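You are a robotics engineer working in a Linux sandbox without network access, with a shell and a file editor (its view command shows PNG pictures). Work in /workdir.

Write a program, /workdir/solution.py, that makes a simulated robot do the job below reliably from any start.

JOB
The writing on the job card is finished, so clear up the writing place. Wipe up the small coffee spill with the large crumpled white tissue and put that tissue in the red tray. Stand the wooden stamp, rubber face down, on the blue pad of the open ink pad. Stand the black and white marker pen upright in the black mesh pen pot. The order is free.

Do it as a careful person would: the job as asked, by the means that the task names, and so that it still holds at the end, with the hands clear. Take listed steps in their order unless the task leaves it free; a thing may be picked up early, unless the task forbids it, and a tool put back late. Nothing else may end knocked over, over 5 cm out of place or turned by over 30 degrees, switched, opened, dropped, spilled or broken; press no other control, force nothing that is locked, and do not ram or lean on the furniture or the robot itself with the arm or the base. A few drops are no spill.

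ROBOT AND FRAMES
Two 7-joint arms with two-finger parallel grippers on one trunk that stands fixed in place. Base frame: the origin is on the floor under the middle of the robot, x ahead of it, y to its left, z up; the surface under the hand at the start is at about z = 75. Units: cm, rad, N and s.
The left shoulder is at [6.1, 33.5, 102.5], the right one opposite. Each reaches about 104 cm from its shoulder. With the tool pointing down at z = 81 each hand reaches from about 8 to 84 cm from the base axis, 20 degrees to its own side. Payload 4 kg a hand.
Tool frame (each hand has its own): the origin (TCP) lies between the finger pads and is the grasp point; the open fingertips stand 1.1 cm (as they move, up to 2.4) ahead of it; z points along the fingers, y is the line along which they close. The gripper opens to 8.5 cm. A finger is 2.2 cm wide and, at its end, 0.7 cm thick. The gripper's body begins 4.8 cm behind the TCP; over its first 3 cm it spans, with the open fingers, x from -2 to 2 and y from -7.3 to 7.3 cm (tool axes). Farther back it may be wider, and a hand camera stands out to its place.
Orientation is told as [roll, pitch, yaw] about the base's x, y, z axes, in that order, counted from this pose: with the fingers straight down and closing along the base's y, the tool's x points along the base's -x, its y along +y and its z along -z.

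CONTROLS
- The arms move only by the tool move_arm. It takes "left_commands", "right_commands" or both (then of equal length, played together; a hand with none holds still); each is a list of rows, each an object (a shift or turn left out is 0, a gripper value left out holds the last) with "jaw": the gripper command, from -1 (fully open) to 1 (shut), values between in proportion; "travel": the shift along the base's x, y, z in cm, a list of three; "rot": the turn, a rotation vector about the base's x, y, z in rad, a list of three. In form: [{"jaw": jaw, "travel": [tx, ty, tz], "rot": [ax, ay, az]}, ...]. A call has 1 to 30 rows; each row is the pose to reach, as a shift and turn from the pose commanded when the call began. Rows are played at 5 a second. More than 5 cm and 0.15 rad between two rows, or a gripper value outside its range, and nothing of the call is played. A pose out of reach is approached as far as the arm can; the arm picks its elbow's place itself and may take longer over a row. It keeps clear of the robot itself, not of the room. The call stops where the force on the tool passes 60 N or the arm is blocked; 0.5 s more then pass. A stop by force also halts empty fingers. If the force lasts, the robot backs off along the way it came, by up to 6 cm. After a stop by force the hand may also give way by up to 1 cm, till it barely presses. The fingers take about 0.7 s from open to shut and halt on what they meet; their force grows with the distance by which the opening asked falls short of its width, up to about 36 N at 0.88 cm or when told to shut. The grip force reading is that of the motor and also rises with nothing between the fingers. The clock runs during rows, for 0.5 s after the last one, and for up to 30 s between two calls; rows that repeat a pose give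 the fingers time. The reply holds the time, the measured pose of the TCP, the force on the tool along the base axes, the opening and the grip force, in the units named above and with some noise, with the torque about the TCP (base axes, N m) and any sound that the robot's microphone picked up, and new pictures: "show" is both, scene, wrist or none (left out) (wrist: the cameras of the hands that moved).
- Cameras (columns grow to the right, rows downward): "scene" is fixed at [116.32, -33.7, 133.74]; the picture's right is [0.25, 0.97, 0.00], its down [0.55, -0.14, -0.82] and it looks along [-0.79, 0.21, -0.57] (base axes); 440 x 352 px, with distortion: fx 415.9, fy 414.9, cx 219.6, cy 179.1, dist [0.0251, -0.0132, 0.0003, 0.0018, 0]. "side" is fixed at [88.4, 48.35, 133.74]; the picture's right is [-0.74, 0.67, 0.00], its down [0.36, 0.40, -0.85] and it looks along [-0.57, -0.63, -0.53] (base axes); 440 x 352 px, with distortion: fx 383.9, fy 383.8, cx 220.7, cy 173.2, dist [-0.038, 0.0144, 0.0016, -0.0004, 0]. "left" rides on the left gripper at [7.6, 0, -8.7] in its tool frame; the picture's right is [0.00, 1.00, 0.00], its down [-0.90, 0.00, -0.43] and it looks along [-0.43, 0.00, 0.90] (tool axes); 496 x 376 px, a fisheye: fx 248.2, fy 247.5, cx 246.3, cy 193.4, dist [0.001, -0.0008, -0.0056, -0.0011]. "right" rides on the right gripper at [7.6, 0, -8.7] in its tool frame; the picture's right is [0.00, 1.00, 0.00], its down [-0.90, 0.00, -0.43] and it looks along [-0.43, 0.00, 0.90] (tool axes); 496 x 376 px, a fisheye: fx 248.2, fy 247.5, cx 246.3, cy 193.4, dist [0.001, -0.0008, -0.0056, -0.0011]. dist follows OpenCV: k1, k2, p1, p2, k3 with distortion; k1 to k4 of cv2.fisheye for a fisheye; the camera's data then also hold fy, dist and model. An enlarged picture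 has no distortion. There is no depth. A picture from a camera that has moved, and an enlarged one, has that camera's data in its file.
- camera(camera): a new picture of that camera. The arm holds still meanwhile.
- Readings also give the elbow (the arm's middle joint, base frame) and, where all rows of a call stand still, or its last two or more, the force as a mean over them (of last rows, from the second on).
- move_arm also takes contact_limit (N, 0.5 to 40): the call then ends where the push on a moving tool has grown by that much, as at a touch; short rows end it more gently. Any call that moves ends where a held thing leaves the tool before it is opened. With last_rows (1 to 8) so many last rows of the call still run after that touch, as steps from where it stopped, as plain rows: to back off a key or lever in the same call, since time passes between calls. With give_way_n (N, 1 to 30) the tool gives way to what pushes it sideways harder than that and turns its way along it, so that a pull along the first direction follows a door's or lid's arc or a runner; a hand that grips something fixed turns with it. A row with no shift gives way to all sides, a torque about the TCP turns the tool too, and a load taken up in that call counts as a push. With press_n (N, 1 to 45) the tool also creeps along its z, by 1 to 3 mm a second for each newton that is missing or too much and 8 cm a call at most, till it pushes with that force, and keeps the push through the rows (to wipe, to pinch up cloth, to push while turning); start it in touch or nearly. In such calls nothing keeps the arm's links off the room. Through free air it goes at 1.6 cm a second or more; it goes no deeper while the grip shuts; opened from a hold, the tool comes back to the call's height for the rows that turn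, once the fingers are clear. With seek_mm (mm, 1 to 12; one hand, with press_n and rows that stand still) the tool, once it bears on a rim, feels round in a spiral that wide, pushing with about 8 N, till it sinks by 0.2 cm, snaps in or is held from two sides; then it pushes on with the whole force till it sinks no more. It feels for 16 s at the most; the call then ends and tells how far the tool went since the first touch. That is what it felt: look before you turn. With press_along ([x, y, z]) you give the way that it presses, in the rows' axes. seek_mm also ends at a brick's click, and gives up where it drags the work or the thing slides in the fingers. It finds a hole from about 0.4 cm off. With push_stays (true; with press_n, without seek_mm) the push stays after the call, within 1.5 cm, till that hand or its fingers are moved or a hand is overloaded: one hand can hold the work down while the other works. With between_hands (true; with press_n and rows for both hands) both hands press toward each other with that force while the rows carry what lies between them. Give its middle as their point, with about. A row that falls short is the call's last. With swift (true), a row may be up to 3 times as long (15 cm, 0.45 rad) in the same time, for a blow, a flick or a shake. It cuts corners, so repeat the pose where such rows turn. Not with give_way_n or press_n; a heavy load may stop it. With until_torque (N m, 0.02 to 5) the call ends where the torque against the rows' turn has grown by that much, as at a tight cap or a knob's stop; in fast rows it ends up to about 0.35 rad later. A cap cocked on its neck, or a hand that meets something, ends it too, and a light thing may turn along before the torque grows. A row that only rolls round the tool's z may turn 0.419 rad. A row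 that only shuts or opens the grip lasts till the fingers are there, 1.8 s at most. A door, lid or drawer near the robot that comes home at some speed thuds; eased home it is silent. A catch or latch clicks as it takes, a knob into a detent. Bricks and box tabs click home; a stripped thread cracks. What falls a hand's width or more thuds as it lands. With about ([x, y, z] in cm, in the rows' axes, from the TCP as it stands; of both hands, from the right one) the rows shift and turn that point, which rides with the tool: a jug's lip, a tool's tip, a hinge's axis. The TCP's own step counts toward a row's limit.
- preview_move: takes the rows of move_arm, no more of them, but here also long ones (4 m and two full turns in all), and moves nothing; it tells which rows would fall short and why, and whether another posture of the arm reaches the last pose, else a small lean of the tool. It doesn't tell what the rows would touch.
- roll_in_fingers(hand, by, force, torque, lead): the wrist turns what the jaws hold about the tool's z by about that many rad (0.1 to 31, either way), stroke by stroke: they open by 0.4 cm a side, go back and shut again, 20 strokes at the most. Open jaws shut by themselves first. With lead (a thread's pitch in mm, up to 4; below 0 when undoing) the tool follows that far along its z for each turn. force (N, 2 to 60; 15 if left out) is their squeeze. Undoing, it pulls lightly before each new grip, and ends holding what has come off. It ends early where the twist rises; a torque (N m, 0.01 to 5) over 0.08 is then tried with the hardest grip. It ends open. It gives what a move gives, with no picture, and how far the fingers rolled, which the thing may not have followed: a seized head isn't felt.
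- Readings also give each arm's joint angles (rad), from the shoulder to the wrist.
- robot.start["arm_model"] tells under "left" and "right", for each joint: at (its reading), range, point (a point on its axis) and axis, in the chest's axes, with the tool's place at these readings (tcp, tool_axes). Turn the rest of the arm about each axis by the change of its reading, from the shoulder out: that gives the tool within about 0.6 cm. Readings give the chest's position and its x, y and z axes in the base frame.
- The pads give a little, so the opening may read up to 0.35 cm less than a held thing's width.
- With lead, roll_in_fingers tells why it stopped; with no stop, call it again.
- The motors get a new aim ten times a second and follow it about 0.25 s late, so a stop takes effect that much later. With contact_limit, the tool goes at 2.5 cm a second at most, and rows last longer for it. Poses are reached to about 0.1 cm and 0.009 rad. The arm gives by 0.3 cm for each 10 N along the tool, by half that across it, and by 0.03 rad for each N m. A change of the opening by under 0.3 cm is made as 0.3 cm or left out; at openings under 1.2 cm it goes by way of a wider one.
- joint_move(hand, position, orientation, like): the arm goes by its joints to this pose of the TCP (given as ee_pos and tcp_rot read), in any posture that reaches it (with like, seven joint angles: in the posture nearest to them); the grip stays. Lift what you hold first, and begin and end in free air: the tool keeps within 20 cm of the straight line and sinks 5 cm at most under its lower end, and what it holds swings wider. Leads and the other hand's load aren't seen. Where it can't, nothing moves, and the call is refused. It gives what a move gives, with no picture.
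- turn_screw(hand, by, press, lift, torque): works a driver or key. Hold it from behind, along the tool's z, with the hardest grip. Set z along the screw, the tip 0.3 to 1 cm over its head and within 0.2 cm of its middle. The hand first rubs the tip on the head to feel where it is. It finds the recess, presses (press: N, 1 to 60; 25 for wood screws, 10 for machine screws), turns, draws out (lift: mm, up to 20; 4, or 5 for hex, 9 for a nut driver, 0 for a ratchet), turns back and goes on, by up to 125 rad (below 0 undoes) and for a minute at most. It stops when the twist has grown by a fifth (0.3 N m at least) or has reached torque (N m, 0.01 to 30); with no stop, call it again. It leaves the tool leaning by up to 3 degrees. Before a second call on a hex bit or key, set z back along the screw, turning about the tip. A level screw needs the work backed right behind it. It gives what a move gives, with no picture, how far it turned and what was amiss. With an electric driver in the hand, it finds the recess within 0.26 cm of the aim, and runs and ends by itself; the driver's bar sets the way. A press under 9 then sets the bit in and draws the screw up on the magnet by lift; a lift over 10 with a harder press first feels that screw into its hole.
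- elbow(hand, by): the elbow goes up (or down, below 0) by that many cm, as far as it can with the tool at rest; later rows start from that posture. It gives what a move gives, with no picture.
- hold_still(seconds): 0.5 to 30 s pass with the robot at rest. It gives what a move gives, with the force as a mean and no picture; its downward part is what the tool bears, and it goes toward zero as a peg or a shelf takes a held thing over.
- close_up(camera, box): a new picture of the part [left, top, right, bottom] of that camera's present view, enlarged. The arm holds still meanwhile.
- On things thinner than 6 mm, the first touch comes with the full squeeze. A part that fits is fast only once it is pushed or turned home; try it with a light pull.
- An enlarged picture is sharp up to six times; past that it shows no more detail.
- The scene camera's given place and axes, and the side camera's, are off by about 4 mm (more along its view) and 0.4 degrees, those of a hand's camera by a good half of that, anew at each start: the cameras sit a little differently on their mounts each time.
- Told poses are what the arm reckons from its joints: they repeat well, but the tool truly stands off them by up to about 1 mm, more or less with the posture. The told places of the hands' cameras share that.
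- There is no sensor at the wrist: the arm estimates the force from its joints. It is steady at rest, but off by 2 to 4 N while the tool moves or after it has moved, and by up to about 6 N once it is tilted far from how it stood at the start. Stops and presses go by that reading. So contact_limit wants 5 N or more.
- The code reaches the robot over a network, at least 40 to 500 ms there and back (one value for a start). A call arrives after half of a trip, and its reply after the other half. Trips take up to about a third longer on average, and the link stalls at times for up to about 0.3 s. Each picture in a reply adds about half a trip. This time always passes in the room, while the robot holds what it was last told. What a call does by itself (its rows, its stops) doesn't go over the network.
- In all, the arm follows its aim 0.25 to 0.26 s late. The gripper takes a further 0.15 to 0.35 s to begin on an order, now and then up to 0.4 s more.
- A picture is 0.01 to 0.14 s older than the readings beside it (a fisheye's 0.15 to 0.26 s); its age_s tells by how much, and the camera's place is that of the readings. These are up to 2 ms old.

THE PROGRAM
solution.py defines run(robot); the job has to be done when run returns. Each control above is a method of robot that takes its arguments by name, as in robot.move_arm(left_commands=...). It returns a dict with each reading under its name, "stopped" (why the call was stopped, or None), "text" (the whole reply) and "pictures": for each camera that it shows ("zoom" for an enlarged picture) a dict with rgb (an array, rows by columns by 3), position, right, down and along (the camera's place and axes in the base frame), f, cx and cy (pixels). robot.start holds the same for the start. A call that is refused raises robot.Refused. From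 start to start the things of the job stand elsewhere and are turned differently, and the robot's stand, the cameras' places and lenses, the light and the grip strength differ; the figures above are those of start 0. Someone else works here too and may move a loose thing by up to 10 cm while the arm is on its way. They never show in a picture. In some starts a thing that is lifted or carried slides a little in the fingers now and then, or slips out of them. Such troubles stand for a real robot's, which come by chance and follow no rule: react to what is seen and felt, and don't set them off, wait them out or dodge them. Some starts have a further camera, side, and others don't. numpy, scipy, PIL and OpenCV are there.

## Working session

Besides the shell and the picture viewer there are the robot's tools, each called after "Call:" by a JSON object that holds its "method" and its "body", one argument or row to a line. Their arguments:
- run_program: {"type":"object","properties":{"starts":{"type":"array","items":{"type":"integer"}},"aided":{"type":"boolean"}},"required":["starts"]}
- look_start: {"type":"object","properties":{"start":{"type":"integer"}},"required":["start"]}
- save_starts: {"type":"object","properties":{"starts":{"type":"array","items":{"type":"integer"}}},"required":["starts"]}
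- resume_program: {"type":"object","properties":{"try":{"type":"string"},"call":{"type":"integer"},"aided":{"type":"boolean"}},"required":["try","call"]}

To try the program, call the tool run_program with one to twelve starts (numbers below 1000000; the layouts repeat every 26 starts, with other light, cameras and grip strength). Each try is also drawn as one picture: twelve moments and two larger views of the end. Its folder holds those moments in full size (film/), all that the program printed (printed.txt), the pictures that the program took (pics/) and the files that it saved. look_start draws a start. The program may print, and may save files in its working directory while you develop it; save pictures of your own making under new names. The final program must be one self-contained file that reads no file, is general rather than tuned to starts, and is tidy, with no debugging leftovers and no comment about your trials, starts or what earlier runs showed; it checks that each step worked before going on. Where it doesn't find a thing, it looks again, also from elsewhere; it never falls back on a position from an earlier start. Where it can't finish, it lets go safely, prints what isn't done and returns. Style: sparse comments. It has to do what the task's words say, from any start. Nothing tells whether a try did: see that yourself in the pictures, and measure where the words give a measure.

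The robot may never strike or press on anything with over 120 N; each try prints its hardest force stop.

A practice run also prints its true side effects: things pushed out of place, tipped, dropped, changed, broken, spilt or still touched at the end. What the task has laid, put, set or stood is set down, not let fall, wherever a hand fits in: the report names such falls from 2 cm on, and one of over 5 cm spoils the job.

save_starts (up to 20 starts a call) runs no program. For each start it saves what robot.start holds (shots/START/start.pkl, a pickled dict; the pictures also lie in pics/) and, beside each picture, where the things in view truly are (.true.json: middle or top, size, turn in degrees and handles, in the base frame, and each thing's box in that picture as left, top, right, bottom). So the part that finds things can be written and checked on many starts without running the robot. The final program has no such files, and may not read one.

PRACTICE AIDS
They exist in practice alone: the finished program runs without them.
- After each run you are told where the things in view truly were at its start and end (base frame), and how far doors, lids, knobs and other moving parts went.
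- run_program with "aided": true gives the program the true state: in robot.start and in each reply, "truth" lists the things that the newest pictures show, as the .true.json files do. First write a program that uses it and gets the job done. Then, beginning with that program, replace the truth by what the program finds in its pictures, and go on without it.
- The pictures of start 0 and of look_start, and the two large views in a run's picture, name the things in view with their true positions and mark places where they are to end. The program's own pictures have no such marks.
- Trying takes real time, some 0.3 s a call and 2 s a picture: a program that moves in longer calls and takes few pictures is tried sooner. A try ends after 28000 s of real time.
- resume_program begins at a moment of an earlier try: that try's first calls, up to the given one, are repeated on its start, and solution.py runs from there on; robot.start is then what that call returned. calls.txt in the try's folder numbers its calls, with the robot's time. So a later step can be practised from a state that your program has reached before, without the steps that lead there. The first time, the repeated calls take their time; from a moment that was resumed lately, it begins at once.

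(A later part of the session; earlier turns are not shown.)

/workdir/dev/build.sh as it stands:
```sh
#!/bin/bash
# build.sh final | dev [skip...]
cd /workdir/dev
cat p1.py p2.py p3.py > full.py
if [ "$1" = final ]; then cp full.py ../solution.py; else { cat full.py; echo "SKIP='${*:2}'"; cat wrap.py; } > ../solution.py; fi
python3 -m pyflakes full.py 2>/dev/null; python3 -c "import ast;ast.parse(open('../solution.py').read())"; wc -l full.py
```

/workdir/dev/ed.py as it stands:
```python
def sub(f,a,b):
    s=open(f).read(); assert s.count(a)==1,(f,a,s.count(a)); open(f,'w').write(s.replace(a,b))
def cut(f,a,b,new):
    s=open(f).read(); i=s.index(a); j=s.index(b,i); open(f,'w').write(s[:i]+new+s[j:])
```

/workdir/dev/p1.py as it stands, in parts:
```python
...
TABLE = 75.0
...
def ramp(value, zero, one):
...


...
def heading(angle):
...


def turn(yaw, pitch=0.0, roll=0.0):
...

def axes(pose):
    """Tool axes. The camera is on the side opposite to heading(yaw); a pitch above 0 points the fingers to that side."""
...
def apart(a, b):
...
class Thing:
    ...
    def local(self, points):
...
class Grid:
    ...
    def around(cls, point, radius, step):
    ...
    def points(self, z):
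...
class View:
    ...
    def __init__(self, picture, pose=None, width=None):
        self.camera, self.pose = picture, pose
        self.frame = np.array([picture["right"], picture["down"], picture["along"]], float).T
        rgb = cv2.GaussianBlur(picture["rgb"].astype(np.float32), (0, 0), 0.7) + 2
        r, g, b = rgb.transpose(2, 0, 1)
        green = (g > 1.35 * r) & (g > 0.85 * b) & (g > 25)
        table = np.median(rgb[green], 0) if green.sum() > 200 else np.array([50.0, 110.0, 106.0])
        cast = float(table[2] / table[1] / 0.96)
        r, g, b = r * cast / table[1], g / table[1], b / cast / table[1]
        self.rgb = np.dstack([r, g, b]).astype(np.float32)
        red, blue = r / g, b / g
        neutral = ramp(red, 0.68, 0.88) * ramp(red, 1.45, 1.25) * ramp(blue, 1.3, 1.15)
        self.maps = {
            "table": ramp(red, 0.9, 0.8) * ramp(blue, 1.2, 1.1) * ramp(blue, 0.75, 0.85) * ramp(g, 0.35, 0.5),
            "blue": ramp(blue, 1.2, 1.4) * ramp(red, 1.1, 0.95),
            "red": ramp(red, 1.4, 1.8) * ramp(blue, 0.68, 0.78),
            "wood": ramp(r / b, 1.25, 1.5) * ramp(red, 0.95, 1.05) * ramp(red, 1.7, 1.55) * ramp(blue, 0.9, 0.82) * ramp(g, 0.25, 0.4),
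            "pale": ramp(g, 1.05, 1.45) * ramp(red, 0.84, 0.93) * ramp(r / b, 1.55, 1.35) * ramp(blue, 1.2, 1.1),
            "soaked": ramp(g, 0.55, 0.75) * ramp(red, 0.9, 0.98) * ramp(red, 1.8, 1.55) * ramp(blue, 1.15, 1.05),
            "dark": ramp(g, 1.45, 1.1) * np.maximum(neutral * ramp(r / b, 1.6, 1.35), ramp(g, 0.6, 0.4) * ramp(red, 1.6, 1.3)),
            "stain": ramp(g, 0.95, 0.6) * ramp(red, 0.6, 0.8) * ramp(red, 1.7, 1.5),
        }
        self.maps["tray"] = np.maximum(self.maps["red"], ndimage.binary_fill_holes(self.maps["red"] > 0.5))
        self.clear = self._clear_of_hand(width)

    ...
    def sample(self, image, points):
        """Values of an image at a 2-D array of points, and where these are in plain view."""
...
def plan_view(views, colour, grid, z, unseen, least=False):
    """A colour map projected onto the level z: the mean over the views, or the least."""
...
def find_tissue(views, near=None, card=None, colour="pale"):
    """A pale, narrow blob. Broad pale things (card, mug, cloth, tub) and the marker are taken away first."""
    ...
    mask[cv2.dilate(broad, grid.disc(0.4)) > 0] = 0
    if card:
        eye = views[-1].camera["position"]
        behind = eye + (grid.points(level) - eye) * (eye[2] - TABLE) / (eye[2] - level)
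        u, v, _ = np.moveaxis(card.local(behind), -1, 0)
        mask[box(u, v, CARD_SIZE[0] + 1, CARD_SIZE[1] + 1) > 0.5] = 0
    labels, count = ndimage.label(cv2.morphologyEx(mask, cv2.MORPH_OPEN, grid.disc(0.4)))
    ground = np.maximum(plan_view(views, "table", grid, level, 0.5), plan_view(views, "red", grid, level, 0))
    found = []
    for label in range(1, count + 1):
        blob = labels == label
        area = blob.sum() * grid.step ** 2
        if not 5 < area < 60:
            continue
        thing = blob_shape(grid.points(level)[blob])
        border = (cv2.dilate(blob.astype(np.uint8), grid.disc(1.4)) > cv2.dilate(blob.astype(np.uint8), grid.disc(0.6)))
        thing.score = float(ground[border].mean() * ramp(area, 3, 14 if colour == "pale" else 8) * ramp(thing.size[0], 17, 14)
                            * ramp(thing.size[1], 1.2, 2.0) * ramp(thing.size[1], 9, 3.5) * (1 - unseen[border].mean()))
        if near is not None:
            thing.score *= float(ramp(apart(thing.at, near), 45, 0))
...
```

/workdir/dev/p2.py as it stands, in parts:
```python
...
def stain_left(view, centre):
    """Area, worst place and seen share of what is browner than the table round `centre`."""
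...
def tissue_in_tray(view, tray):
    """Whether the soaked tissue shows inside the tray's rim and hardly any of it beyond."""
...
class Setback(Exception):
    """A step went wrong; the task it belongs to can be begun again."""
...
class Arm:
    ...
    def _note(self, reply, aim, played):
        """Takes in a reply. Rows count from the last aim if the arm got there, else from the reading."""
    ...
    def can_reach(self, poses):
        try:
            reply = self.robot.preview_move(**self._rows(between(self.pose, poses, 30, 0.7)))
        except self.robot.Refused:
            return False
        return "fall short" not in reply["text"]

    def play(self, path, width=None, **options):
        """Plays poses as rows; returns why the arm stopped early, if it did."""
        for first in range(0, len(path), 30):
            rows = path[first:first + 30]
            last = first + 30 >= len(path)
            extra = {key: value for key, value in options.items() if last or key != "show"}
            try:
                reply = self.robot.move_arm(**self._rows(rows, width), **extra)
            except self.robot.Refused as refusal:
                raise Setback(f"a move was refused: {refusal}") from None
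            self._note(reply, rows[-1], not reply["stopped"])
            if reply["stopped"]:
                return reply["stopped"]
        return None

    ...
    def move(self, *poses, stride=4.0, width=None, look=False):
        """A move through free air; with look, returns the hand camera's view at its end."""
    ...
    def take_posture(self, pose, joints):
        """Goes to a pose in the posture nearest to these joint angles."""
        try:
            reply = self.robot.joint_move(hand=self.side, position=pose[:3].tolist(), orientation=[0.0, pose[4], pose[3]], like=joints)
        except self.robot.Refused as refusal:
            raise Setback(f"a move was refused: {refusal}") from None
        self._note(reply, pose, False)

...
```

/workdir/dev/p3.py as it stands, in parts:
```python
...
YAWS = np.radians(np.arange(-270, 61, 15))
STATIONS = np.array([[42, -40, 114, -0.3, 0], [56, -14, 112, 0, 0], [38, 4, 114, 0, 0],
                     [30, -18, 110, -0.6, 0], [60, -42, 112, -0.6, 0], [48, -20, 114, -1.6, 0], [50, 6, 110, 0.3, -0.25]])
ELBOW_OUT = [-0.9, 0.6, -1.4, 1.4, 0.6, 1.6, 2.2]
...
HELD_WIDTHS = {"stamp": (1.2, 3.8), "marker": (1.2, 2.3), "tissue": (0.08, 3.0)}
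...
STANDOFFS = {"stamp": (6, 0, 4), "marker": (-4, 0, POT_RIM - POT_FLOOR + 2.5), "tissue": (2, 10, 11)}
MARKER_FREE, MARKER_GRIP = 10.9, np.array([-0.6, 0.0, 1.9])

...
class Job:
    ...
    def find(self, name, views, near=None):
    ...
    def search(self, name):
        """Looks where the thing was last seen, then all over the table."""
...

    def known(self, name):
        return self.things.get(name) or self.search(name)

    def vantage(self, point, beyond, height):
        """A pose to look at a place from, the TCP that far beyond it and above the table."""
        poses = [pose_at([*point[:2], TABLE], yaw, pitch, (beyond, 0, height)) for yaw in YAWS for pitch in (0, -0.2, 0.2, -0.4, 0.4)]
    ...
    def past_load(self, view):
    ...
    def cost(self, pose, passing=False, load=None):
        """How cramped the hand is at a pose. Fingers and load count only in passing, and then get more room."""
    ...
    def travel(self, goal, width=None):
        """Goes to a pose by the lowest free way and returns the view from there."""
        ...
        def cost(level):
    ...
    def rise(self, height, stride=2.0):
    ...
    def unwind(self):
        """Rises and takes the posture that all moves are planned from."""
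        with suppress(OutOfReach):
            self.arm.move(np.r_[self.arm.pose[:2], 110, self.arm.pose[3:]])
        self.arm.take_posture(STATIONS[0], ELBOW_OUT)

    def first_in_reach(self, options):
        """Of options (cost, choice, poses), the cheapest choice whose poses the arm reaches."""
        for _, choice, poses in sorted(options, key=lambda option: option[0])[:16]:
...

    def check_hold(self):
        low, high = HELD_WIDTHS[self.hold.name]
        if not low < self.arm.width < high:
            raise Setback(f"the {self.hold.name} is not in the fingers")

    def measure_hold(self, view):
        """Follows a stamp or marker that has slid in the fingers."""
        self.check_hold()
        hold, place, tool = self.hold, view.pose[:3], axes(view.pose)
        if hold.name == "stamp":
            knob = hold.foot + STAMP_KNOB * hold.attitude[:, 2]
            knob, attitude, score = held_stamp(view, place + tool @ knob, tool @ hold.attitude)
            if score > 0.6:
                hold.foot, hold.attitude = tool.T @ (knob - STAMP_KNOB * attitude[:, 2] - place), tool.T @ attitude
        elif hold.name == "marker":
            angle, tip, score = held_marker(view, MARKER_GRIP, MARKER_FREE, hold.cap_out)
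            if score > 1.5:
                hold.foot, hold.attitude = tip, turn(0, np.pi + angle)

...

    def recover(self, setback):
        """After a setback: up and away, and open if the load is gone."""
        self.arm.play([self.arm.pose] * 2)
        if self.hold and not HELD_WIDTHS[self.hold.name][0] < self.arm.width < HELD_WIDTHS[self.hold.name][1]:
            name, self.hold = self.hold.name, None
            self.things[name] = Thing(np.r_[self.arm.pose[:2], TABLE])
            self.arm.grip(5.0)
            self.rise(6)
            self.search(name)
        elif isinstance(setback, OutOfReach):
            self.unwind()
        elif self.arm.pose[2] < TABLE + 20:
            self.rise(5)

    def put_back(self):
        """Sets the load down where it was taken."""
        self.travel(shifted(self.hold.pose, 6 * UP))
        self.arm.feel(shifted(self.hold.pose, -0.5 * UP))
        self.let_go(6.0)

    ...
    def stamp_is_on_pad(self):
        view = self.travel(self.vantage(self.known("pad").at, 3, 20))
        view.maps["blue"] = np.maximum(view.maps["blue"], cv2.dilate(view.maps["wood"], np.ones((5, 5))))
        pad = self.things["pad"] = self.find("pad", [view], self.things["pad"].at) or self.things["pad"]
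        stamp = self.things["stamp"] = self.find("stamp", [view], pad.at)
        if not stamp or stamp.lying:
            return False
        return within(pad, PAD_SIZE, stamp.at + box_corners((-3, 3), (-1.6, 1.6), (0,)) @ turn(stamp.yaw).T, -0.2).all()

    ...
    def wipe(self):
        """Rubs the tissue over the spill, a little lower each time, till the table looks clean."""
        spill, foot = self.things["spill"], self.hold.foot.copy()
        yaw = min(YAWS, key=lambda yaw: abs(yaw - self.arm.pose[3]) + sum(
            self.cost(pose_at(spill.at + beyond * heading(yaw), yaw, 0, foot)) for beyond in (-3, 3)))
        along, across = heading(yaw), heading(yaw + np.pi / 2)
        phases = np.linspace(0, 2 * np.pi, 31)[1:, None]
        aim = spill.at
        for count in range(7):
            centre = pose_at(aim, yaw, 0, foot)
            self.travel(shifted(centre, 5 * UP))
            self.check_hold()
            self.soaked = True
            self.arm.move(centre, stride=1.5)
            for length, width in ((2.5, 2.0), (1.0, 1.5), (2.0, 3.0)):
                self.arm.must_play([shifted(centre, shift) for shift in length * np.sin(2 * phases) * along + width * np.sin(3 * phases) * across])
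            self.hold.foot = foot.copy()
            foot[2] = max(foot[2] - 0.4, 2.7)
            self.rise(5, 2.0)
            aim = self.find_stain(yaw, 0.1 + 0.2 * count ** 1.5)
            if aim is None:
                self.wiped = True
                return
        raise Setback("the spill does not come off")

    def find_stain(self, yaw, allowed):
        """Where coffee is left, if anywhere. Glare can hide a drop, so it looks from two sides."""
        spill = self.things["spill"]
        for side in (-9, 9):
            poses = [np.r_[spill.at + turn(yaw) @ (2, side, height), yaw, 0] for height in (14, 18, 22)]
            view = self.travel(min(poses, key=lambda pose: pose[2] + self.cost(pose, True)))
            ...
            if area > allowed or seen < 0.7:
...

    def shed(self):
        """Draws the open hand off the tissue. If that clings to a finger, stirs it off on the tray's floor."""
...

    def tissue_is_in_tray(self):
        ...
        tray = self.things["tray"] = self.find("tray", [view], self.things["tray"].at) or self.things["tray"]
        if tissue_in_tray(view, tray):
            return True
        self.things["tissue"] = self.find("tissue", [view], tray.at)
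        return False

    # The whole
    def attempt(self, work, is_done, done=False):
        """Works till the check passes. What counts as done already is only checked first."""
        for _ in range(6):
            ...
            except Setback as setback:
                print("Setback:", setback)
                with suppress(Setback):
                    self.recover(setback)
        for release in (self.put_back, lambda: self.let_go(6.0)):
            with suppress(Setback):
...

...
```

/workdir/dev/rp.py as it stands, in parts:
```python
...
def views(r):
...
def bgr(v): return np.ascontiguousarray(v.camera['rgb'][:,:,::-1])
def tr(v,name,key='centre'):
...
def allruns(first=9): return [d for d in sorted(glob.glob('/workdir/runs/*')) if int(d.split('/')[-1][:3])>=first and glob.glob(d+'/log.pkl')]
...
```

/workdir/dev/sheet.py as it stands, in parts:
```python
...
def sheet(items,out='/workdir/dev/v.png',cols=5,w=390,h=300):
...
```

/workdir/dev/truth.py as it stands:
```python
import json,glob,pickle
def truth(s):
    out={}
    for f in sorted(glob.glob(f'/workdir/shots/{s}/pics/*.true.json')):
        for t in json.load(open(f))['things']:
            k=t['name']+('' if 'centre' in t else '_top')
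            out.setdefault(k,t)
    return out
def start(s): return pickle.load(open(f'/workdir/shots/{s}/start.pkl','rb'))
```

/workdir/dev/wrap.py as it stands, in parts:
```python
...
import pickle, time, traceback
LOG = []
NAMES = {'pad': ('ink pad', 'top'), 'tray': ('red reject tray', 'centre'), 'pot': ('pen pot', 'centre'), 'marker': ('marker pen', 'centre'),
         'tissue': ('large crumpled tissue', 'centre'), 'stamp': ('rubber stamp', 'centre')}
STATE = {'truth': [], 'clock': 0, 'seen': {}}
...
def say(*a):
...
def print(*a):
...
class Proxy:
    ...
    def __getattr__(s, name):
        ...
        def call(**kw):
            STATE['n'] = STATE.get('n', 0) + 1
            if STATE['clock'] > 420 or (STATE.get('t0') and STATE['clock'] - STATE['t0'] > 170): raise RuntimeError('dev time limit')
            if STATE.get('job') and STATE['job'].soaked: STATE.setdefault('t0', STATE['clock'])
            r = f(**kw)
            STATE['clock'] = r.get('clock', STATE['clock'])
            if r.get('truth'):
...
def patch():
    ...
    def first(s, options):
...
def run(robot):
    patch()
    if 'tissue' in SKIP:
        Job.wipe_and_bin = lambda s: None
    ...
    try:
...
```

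```bash
cd /workdir/dev && grep -h "TRUTH moved" ../runs/02[45]*/log.txt | cut -c1-150; grep -E "err \(-?[1-9]|err \([^,]*,-?[1-9]" ../runs/02[45]*/log.txt | cut -c8-150 | head -20; python3 - <<'EOF'
from ed import *
f='p3.py'
sub(f,'''    def known(self, name):
        return self.things.get(name) or self.search(name)
''','''    def known(self, name):
        """A thing without a score is only a guess at where to look."""
        thing = self.things.get(name)
        return thing if thing and thing.score else self.search(name)
''')
sub(f,'''            self.arm.move(np.r_[self.arm.pose[:2], 110, self.arm.pose[3:]])
        self.arm.take_posture(STATIONS[0], ELBOW_OUT)
''','''            self.arm.move(np.r_[self.arm.pose[:2], 110, self.arm.pose[3:]])
        if not self.arm.take_posture(STATIONS[0], ELBOW_OUT):
            self.travel(STATIONS[0])
            self.arm.take_posture(STATIONS[0], ELBOW_OUT)
''')
sub('p2.py','''        except self.robot.Refused as refusal:
            raise Setback(f"a move was refused: {refusal}") from None
        self._note(reply, pose, False)
''','''        except self.robot.Refused:
            return False
        self._note(reply, pose, False)
        return True
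''')
sub('p2.py','''"""Goes to a pose in the posture nearest to these joint angles."""''','''"""Goes to a pose in the posture nearest to these joint angles, if it can."""''')
cut(f,'    def check_hold(self):','    def measure_hold','''    def holding(self):
        low, high = HELD_WIDTHS[self.hold.name]
        return low < self.arm.width < high

    def check_hold(self):
        if not self.holding():
            raise Setback(f"the {self.hold.name} is not in the fingers")

''')
cut(f,'    def recover(self, setback):','    def put_back','''    def recover(self, setback):
        """Gets the hand clear after a setback; returns whether the load was lost."""
        self.arm.play([self.arm.pose] * 2)
        lost = self.hold is not None and not self.holding()
        if lost:
            self.things[self.hold.name], self.hold = Thing(np.r_[self.arm.pose[:2], TABLE]), None
        with suppress(Setback):
            if isinstance(setback, OutOfReach):
                self.unwind()
            elif self.arm.pose[2] < TABLE + 20:
                self.rise(6)
        return lost

''')
sub(f,'''                print("Setback:", setback)
                with suppress(Setback):
                    self.recover(setback)
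''','''                print("Setback:", setback)
                with suppress(Setback):
                    done |= self.recover(setback)
''')
sub(f,'''"""Works till the check passes. What counts as done already is only checked first."""''','''"""Works till the check passes. The check comes first for what is done already or has slipped from the fingers."""''')
sub(f,'''        stamp = self.things["stamp"] = self.find("stamp", [view], pad.at)
        if not stamp or stamp.lying:
            return False
''','''        stamp = self.find("stamp", [view], pad.at)
        self.things["stamp"] = stamp or self.things.get("stamp")
        if not stamp or stamp.lying:
            return False
''')
sub(f,'''        if tissue_in_tray(view, tray):
            return True
        self.things["tissue"] = self.find("tissue", [view], tray.at)
        return False
''','''        return self.wiped and tissue_in_tray(view, tray)
''')
sub(f,"aim = self.find_stain(yaw, 0.1 + 0.2 * count ** 1.5)","aim = self.find_stain(0.1 + 0.2 * count ** 1.5)")
cut(f,'    def find_stain(self','    def shed','''    def find_stain(self, allowed):
        """Where coffee is left, if anywhere. Glare can hide a drop, so it looks from two sides."""
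        spill = self.things["spill"]
        poses = [np.r_[spill.at + turn(yaw) @ (2, side, height), yaw, 0] for yaw in YAWS for side in (-9, 9) for height in (14, 18, 22)]
        for _ in range(2):
            options = [(pose[2] + 6 * abs(pose[3] - self.arm.pose[3]) + self.cost(pose, True), pose, [pose]) for pose in poses]
            view = self.travel(self.first_in_reach(options))
            area, worst, seen = stain_left(self.past_load(view), spill.at)
            if area > allowed or seen < 0.7:
                return worst
            poses = [pose for pose in poses if apart(pose[:3] + axes(pose) @ CAMERA, view.camera["position"]) > 13]
        return None

''')
sub(f,"MARKER_FREE, MARKER_GRIP =","CAMERA = np.array([7.6, 0.0, -8.7])\nMARKER_FREE, MARKER_GRIP =")
EOF
grep -n "def search" -A22 p3.py
```

```text
[167|66]   TRUTH moved tissue (57.6,-34.9,80.7) -> (57.6,-41.9,82.7) tilt None tcp [59.54, -41.21, 85.7]
[208|73]   TRUTH moved tissue (62.0,-25.9,81.0) -> (68.2,-28.9,83.0) tilt None tcp [66.86, -27.1, 85.64]
[215|75]   TRUTH moved tissue (68.2,-28.8,76.0) -> (66.0,-29.5,75.8) tilt None tcp [66.87, -27.15, 78.21]
/025_start64/log.txt:[98|39] find tissue (60.0,1.9,76.4) y158 s0.56  (10.2,5.7) err (-0.1,-1.3)
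/025_start64/log.txt:[100|40] find tissue (60.2,2.1,76.4) y159 s0.66  (10.0,5.1) err (0.1,-1.1)
141:    def search(self, name):
142-        """Looks where the thing was last seen, then all over the table."""
143-        last, views = self.things.pop(name, None), []
144-        if last:
145-            with suppress(OutOfReach):
146-                self.things[name] = self.find(name, [self.past_load(self.travel(self.vantage(last.at, 2, 27)))], last.at)
147-        for station in STATIONS:
148-            if self.things.get(name):
149-                break
150-            with suppress(OutOfReach):
151-                views.append(self.past_load(self.travel(station)))
152-            if len(views) > 1:
153-                self.things[name] = self.find(name, views[-2:])
154-        if not self.things.get(name):
155-            raise Setback(f"the {name} is not to be seen")
156-        return self.things[name]
157-
158-    def known(self, name):
159-        """A thing without a score is only a guess at where to look."""
160-        thing = self.things.get(name)
161-        return thing if thing and thing.score else self.search(name)
162-
163-    def vantage(self, point, beyond, height):
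```

```bash
cd /workdir/dev && python3 - <<'EOF'
from rp import *
vs=views('25_64')
ims=[]
for v in vs:
    if v.n in (39,40):
        ims.append((str(v.n),bgr(v))); ims.append(('pale',cv2.cvtColor((v.maps['pale']*255).astype(np.uint8),cv2.COLOR_GRAY2BGR)))
sheet(ims,cols=2,w=496,h=376)
EOF
```

```text
(no output)
```

View /workdir/dev/v.png

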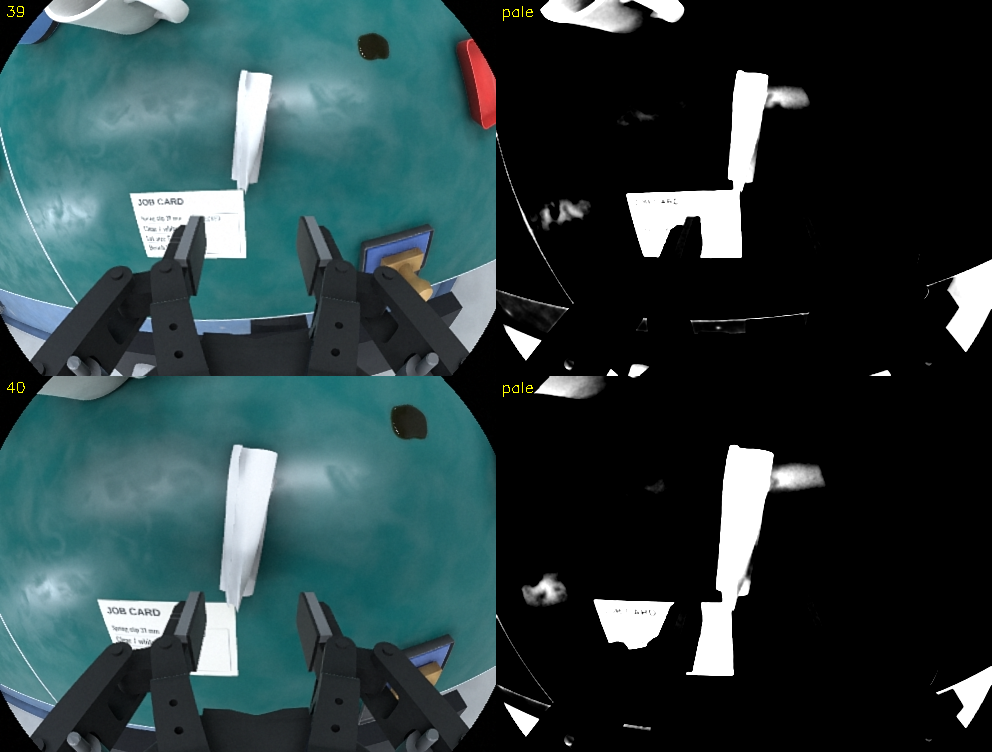

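```bash
cd /workdir/dev && cat > t5.py <<'EOF'
from rp import *
import sys
rows=[]
for d in allruns(24):
    if not d.split('/')[-1][:3] in ('024','025'): continue
    for v in views(d):
        t=tr(v,'large crumpled tissue')
        if not t or abs(t['centre'][2]-76.3)>0.05 or v.log['hold']: continue
        c=np.array(t['centre'])
        if np.linalg.norm(v.camera['position']-c)>45: continue
        g=Grid.around(c,9,0.2); P=g.points(76.4)
        rgb,seen=v.sample(v.rgb,P); pale,_=v.sample(v.maps['pale'],P)
        u,w,_=np.moveaxis(Thing(c,np.radians(-11)).local(P),-1,0)
        core=seen&(abs(u)<4)&(abs(w)<0.7); out=seen&(w<-3)&(pale>0.4)&(u>-4)&(w>-7)
        if core.sum()<200: continue
        red=rgb[...,0]/rgb[...,1]
        th=find_tissue([v],c,Thing(c+[-10.1,7.9,-1.3],np.radians(86)))
        s=f"{d.split('start')[1]:>3} n{v.n:<3} core red {np.percentile(red[core],[5,50]).round(2)} g {np.percentile(rgb[...,1][core],[5,50]).round(2)}"
        if out.sum()>25: s+=f" glare {out.sum()*.04:.0f}cm2 red {np.percentile(red[out],[50,95]).round(2)} g {np.percentile(rgb[...,1][out],[50,95]).round(2)}"
        bad=th is None or apart(th.at,c)>0.7 or th.size[1]>3.6
        if bad or out.sum()>25 or len(rows)%12==0: print(s, th and (np.round(th.at[:2]-c[:2],1),np.round(th.size,1),round(th.score,2)))
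        rows.append(bad)
print(len(rows),sum(rows))
EOF
python3 t5.py
```

```text
 21 n37  core red [0.98 0.99] g [1.69 2.28] (array([ 0.3, -0.2]), array([10.1,  2.7]), 0.93)
 35 n8   core red [0.98 0.99] g [1.8  1.91] (array([-1.4,  0.4]), array([8.5, 3.3]), 0.68)
 35 n21  core red [0.97 1.  ] g [0.96 1.61] None
  8 n38  core red [1.02 1.02] g [1.44 2.2 ] (array([ 0.9, -0.3]), array([13. ,  2.9]), 0.89)
 52 n21  core red [1.   1.02] g [1.01 1.9 ] (array([0.6, 0.1]), array([9.8, 2.5]), 0.59)
 53 n8   core red [0.98 1.01] g [1.12 1.61] (array([-1.7,  0.3]), array([9. , 2.7]), 0.65)
 53 n21  core red [0.98 1.01] g [0.82 1.38] glare 4cm2 red [0.89 0.91] g [1.91 2.02] (array([0.6, 0.5]), array([9.7, 2.4]), 0.58)
 54 n37  core red [0.96 0.97] g [1.7  2.43] (array([ 0.2, -0. ]), array([10.2,  2.6]), 0.94)
 55 n8   core red [0.95 0.98] g [1.32 2.01] (array([-1.7, -0.1]), array([8.6, 2.6]), 0.55)
 56 n65  core red [1.01 1.11] g [0.66 1.85] (array([-1.5,  0.2]), array([6.3, 3.1]), 0.78)
 57 n21  core red [0.97 1.01] g [1.11 1.79] (array([ 0.6, -0. ]), array([9.1, 2.7]), 0.56)
 58 n23  core red [1.01 1.03] g [1.12 1.83] (array([0.7, 0.3]), array([9.2, 2.7]), 0.51)
 58 n50  core red [1.03 1.03] g [1.54 2.27] (array([0.6, 0.2]), array([10.2,  2.8]), 0.92)
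 58 n52  core red [1.02 1.03] g [1.84 2.29] glare 1cm2 red [0.9  0.92] g [1.57 1.65] (array([ 0.5, -0.2]), array([10.6,  2.7]), 0.92)
 59 n39  core red [1.03 1.04] g [1.5  1.89] glare 2cm2 red [0.9  0.91] g [1.5  1.58] (array([0.3, 0.2]), array([10.6,  2.7]), 0.93)
 64 n8   core red [1.01 1.03] g [1.07 2.04] (array([0.7, 0.3]), array([9.4, 2.4]), 0.78)
 64 n9   core red [1.   1.03] g [0.9  1.95] (array([1. , 0.2]), array([8.8, 2.4]), 0.69)
 64 n37  core red [1.02 1.04] g [1.45 2.12] (array([ 0.7, -0.2]), array([10.1,  3.1]), 0.9)
 64 n39  core red [1.01 1.03] g [1.82 2.09] glare 3cm2 red [0.9  0.92] g [1.62 1.69] (array([-0. , -1.3]), array([10. ,  5.8]), 0.54)
 64 n40  core red [1.01 1.02] g [1.73 2.04] glare 2cm2 red [0.9  0.92] g [1.65 1.7 ] (array([ 0.2, -1.1]), array([9.9, 5.2]), 0.63)
69 13
```

```bash
cd /workdir/dev && python3 - <<'EOF'
from ed import *
f='p1.py'
sub(f,'''            "stain": ramp(g, 0.95''','''            "warmth": red,
            "stain": ramp(g, 0.95''')
sub(f,'''    found = []
    for label in range(1, count + 1):
        blob = labels == label
        area''','''    warmth = plan_view(views, "warmth", grid, level, 1.0)
    found = []
    for label in range(1, count + 1):
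        blob = labels == label
        blob &= warmth > min(np.percentile(warmth[blob], 75) - 0.07, 0.96)  # glare on the table is greener
        area''')
EOF
python3 t5.py | cut -c1-9,45-; python3 t1.py tissue | tail -8
```

```text
 21 n37  (array([ 0.3, -0.2]), array([10. ,  2.7]), 0.94)
 35 n8   (array([-1.4,  0.4]), array([8.4, 3.2]), 0.68)
 35 n21  None
 52 n21  (array([0.5, 0.1]), array([9.6, 2.2]), 0.59)
 53 n8   (array([-1.8,  0.3]), array([8.9, 2.7]), 0.65)
 53 n21  glare 4cm2 red [0.89 0.91] g [1.91 2.02] (array([0.5, 0.5]), array([9.6, 2.2]), 0.58)
 54 n37  (array([ 0.2, -0. ]), array([10.1,  2.6]), 0.94)
 55 n8   (array([-1.7, -0.1]), array([8.6, 2.6]), 0.54)
 56 n65  (array([-1.5,  0.2]), array([6.3, 3.1]), 0.78)
 57 n21  (array([ 0.6, -0.1]), array([9. , 2.6]), 0.56)
 58 n23  (array([0.6, 0.3]), array([9. , 2.4]), 0.52)
 58 n50  (array([0.6, 0.1]), array([10.1,  2.6]), 0.92)
 58 n52  glare 1cm2 red [0.9  0.92] g [1.57 1.65] (array([ 0.5, -0.2]), array([10.5,  2.6]), 0.92)
 59 n39  glare 2cm2 red [0.9  0.91] g [1.5  1.58] (array([0.3, 0.1]), array([10.5,  2.6]), 0.93)
 64 n8   (array([0.6, 0.3]), array([9.3, 2.2]), 0.78)
 64 n9   (array([1. , 0.2]), array([8.8, 2.3]), 0.68)
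 64 n37  (array([ 0.7, -0.2]), array([10. ,  2.9]), 0.9)
 64 n39  glare 3cm2 red [0.9  0.92] g [1.62 1.69] (array([ 0.3, -0.4]), array([10.2,  2.6]), 0.87)
 64 n40  glare 2cm2 red [0.9  0.92] g [1.65 1.7 ] (array([ 0.4, -0.4]), array([10. ,  2.6]), 0.86)
69 9
tissue 0.44s 0:-0.2,-0.1,0(0.78) 1:0.6,-0.3,0(0.77) 2:0.5,0.3,0(0.81) 3:0.0,0.0,0(0.69) 4:0.6,-0.2,0(0.77) 5:0.3,-0.0,0(0.77) 6:0.5,0.2,0(0.79) 7:0.3,-0.2,0(0.83) 8:0.3,-0.0,0(0.91) 9:-0.2,-0.1,0(0.95) 10:0.2,-0.1,0(0.85) 11:-0.5,-0.5,0(0.95) 12:None 13:-0.2,-0.2,0(0.93) 14:0.8,0.1,0(0.61) 15:0.0,0.0,0(0.95) 16:0.3,-0.3,0(0.77) 17:0.3,0.1,0(0.73) 18:0.2,-0.0,0(0.78) 19:1.0,-0.2,0(0.79) 20:0.8,-0.0,0(0.65) 21:0.4,-0.2,0(0.82) 22:-0.3,0.0,0(0.75) 23:0.3,-0.4,0(0.77) 24:-0.5,-0.4,0(0.91) 25:0.3,-0.1,0(0.77) 26:0.4,-0.2,0(0.79) 27:-1.6,0.4,0(0.67) 28:0.5,0.1,0(0.79) 29:-0.1,-0.3,0(0.92) 30:0.1,-0.1,0(0.86) 31:0.3,0.1,0(0.83) 32:0.1,-0.0,0(0.79) 33:0.2,0.0,0(0.84) 34:-0.1,0.1,0(0.85) 35:0.4,-0.2,0(0.85) 36:-1.1,0.2,0(0.54) 37:-0.3,-0.1,0(0.76) 38:0.6,-0.0,0(0.79) 39:0.3,-0.4,0(0.79)
```

```bash
cd /workdir/dev && python3 - <<'EOF'
from ed import *
f='wrap.py'
sub(f,'''            r = f(**kw)
''','''            job = STATE.get('job'); hn = job and job.hold and job.hold.name
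            if name == 'move_arm' and hn and 'drop:' + hn[:2] in SKIP and DUE[hn] > 0 and not (hn == 'tissue' and LATE[0] and not job.wiped):
                rows = kw['right_commands']; k = DUE[hn]; DUE[hn] -= len(rows)
                if DUE[hn] <= 0:
                    r = f(right_commands=rows[:k]); w = r['right_gripper_width']
                    f(right_commands=[{'jaw': 1 - (w + 2) / 4.25}] * 3); r = f(right_commands=[{'jaw': 1}] * 4, show='wrist')
                    say('INJECT drop', hn, r['right_ee_pos'], r['right_gripper_width'], [(t['centre'], t.get('tilt'), t.get('yaw')) for t in r.get('truth', []) if t['name'] == NAMES[hn][0] and 'centre' in t])
                    r['stopped'] = 'the held thing left the tool'
                    return r
            r = f(**kw)
''')
sub(f,"if STATE['clock'] > 420 or (STATE.get('t0') and STATE['clock'] - STATE['t0'] > 170)","if STATE['clock'] > 520 or (STATE.get('t0') and STATE['clock'] - STATE['t0'] > 260)")
sub(f,'''    patch()
''','''    patch()
    rng = np.random.default_rng(int(abs(robot.start['right_ee_pos'][0] * 100 + robot.start['left_ee_pos'][1] * 7777)))
    DUE.update(stamp=int(rng.integers(3, 18)), marker=int(rng.integers(8, 30)), tissue=int(rng.integers(4, 14))); LATE[0] = rng.random() < 0.5
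    if 'shift' in SKIP:
        oprep = Job.prepare
        def prep(s):
            oprep(s)
            for nm in ('pad', 'pot', 'tray', 'stamp', 'marker', 'tissue'):
                if s.things[nm]: s.things[nm].at = s.things[nm].at + rng.uniform(6, 10) * heading(rng.uniform(0, 6.28)); s.things[nm].yaw += rng.uniform(-0.5, 0.5)
        Job.prepare = prep
''')
sub(f,"LOG = []\n","LOG = []\nDUE = {}; LATE = [False]\n")
sub(f,"if 'tissue' in SKIP:","if 'tissue' in SKIP.split():")
EOF
./build.sh dev tissue drop:st drop:ma
```

```text
1197 full.py
```

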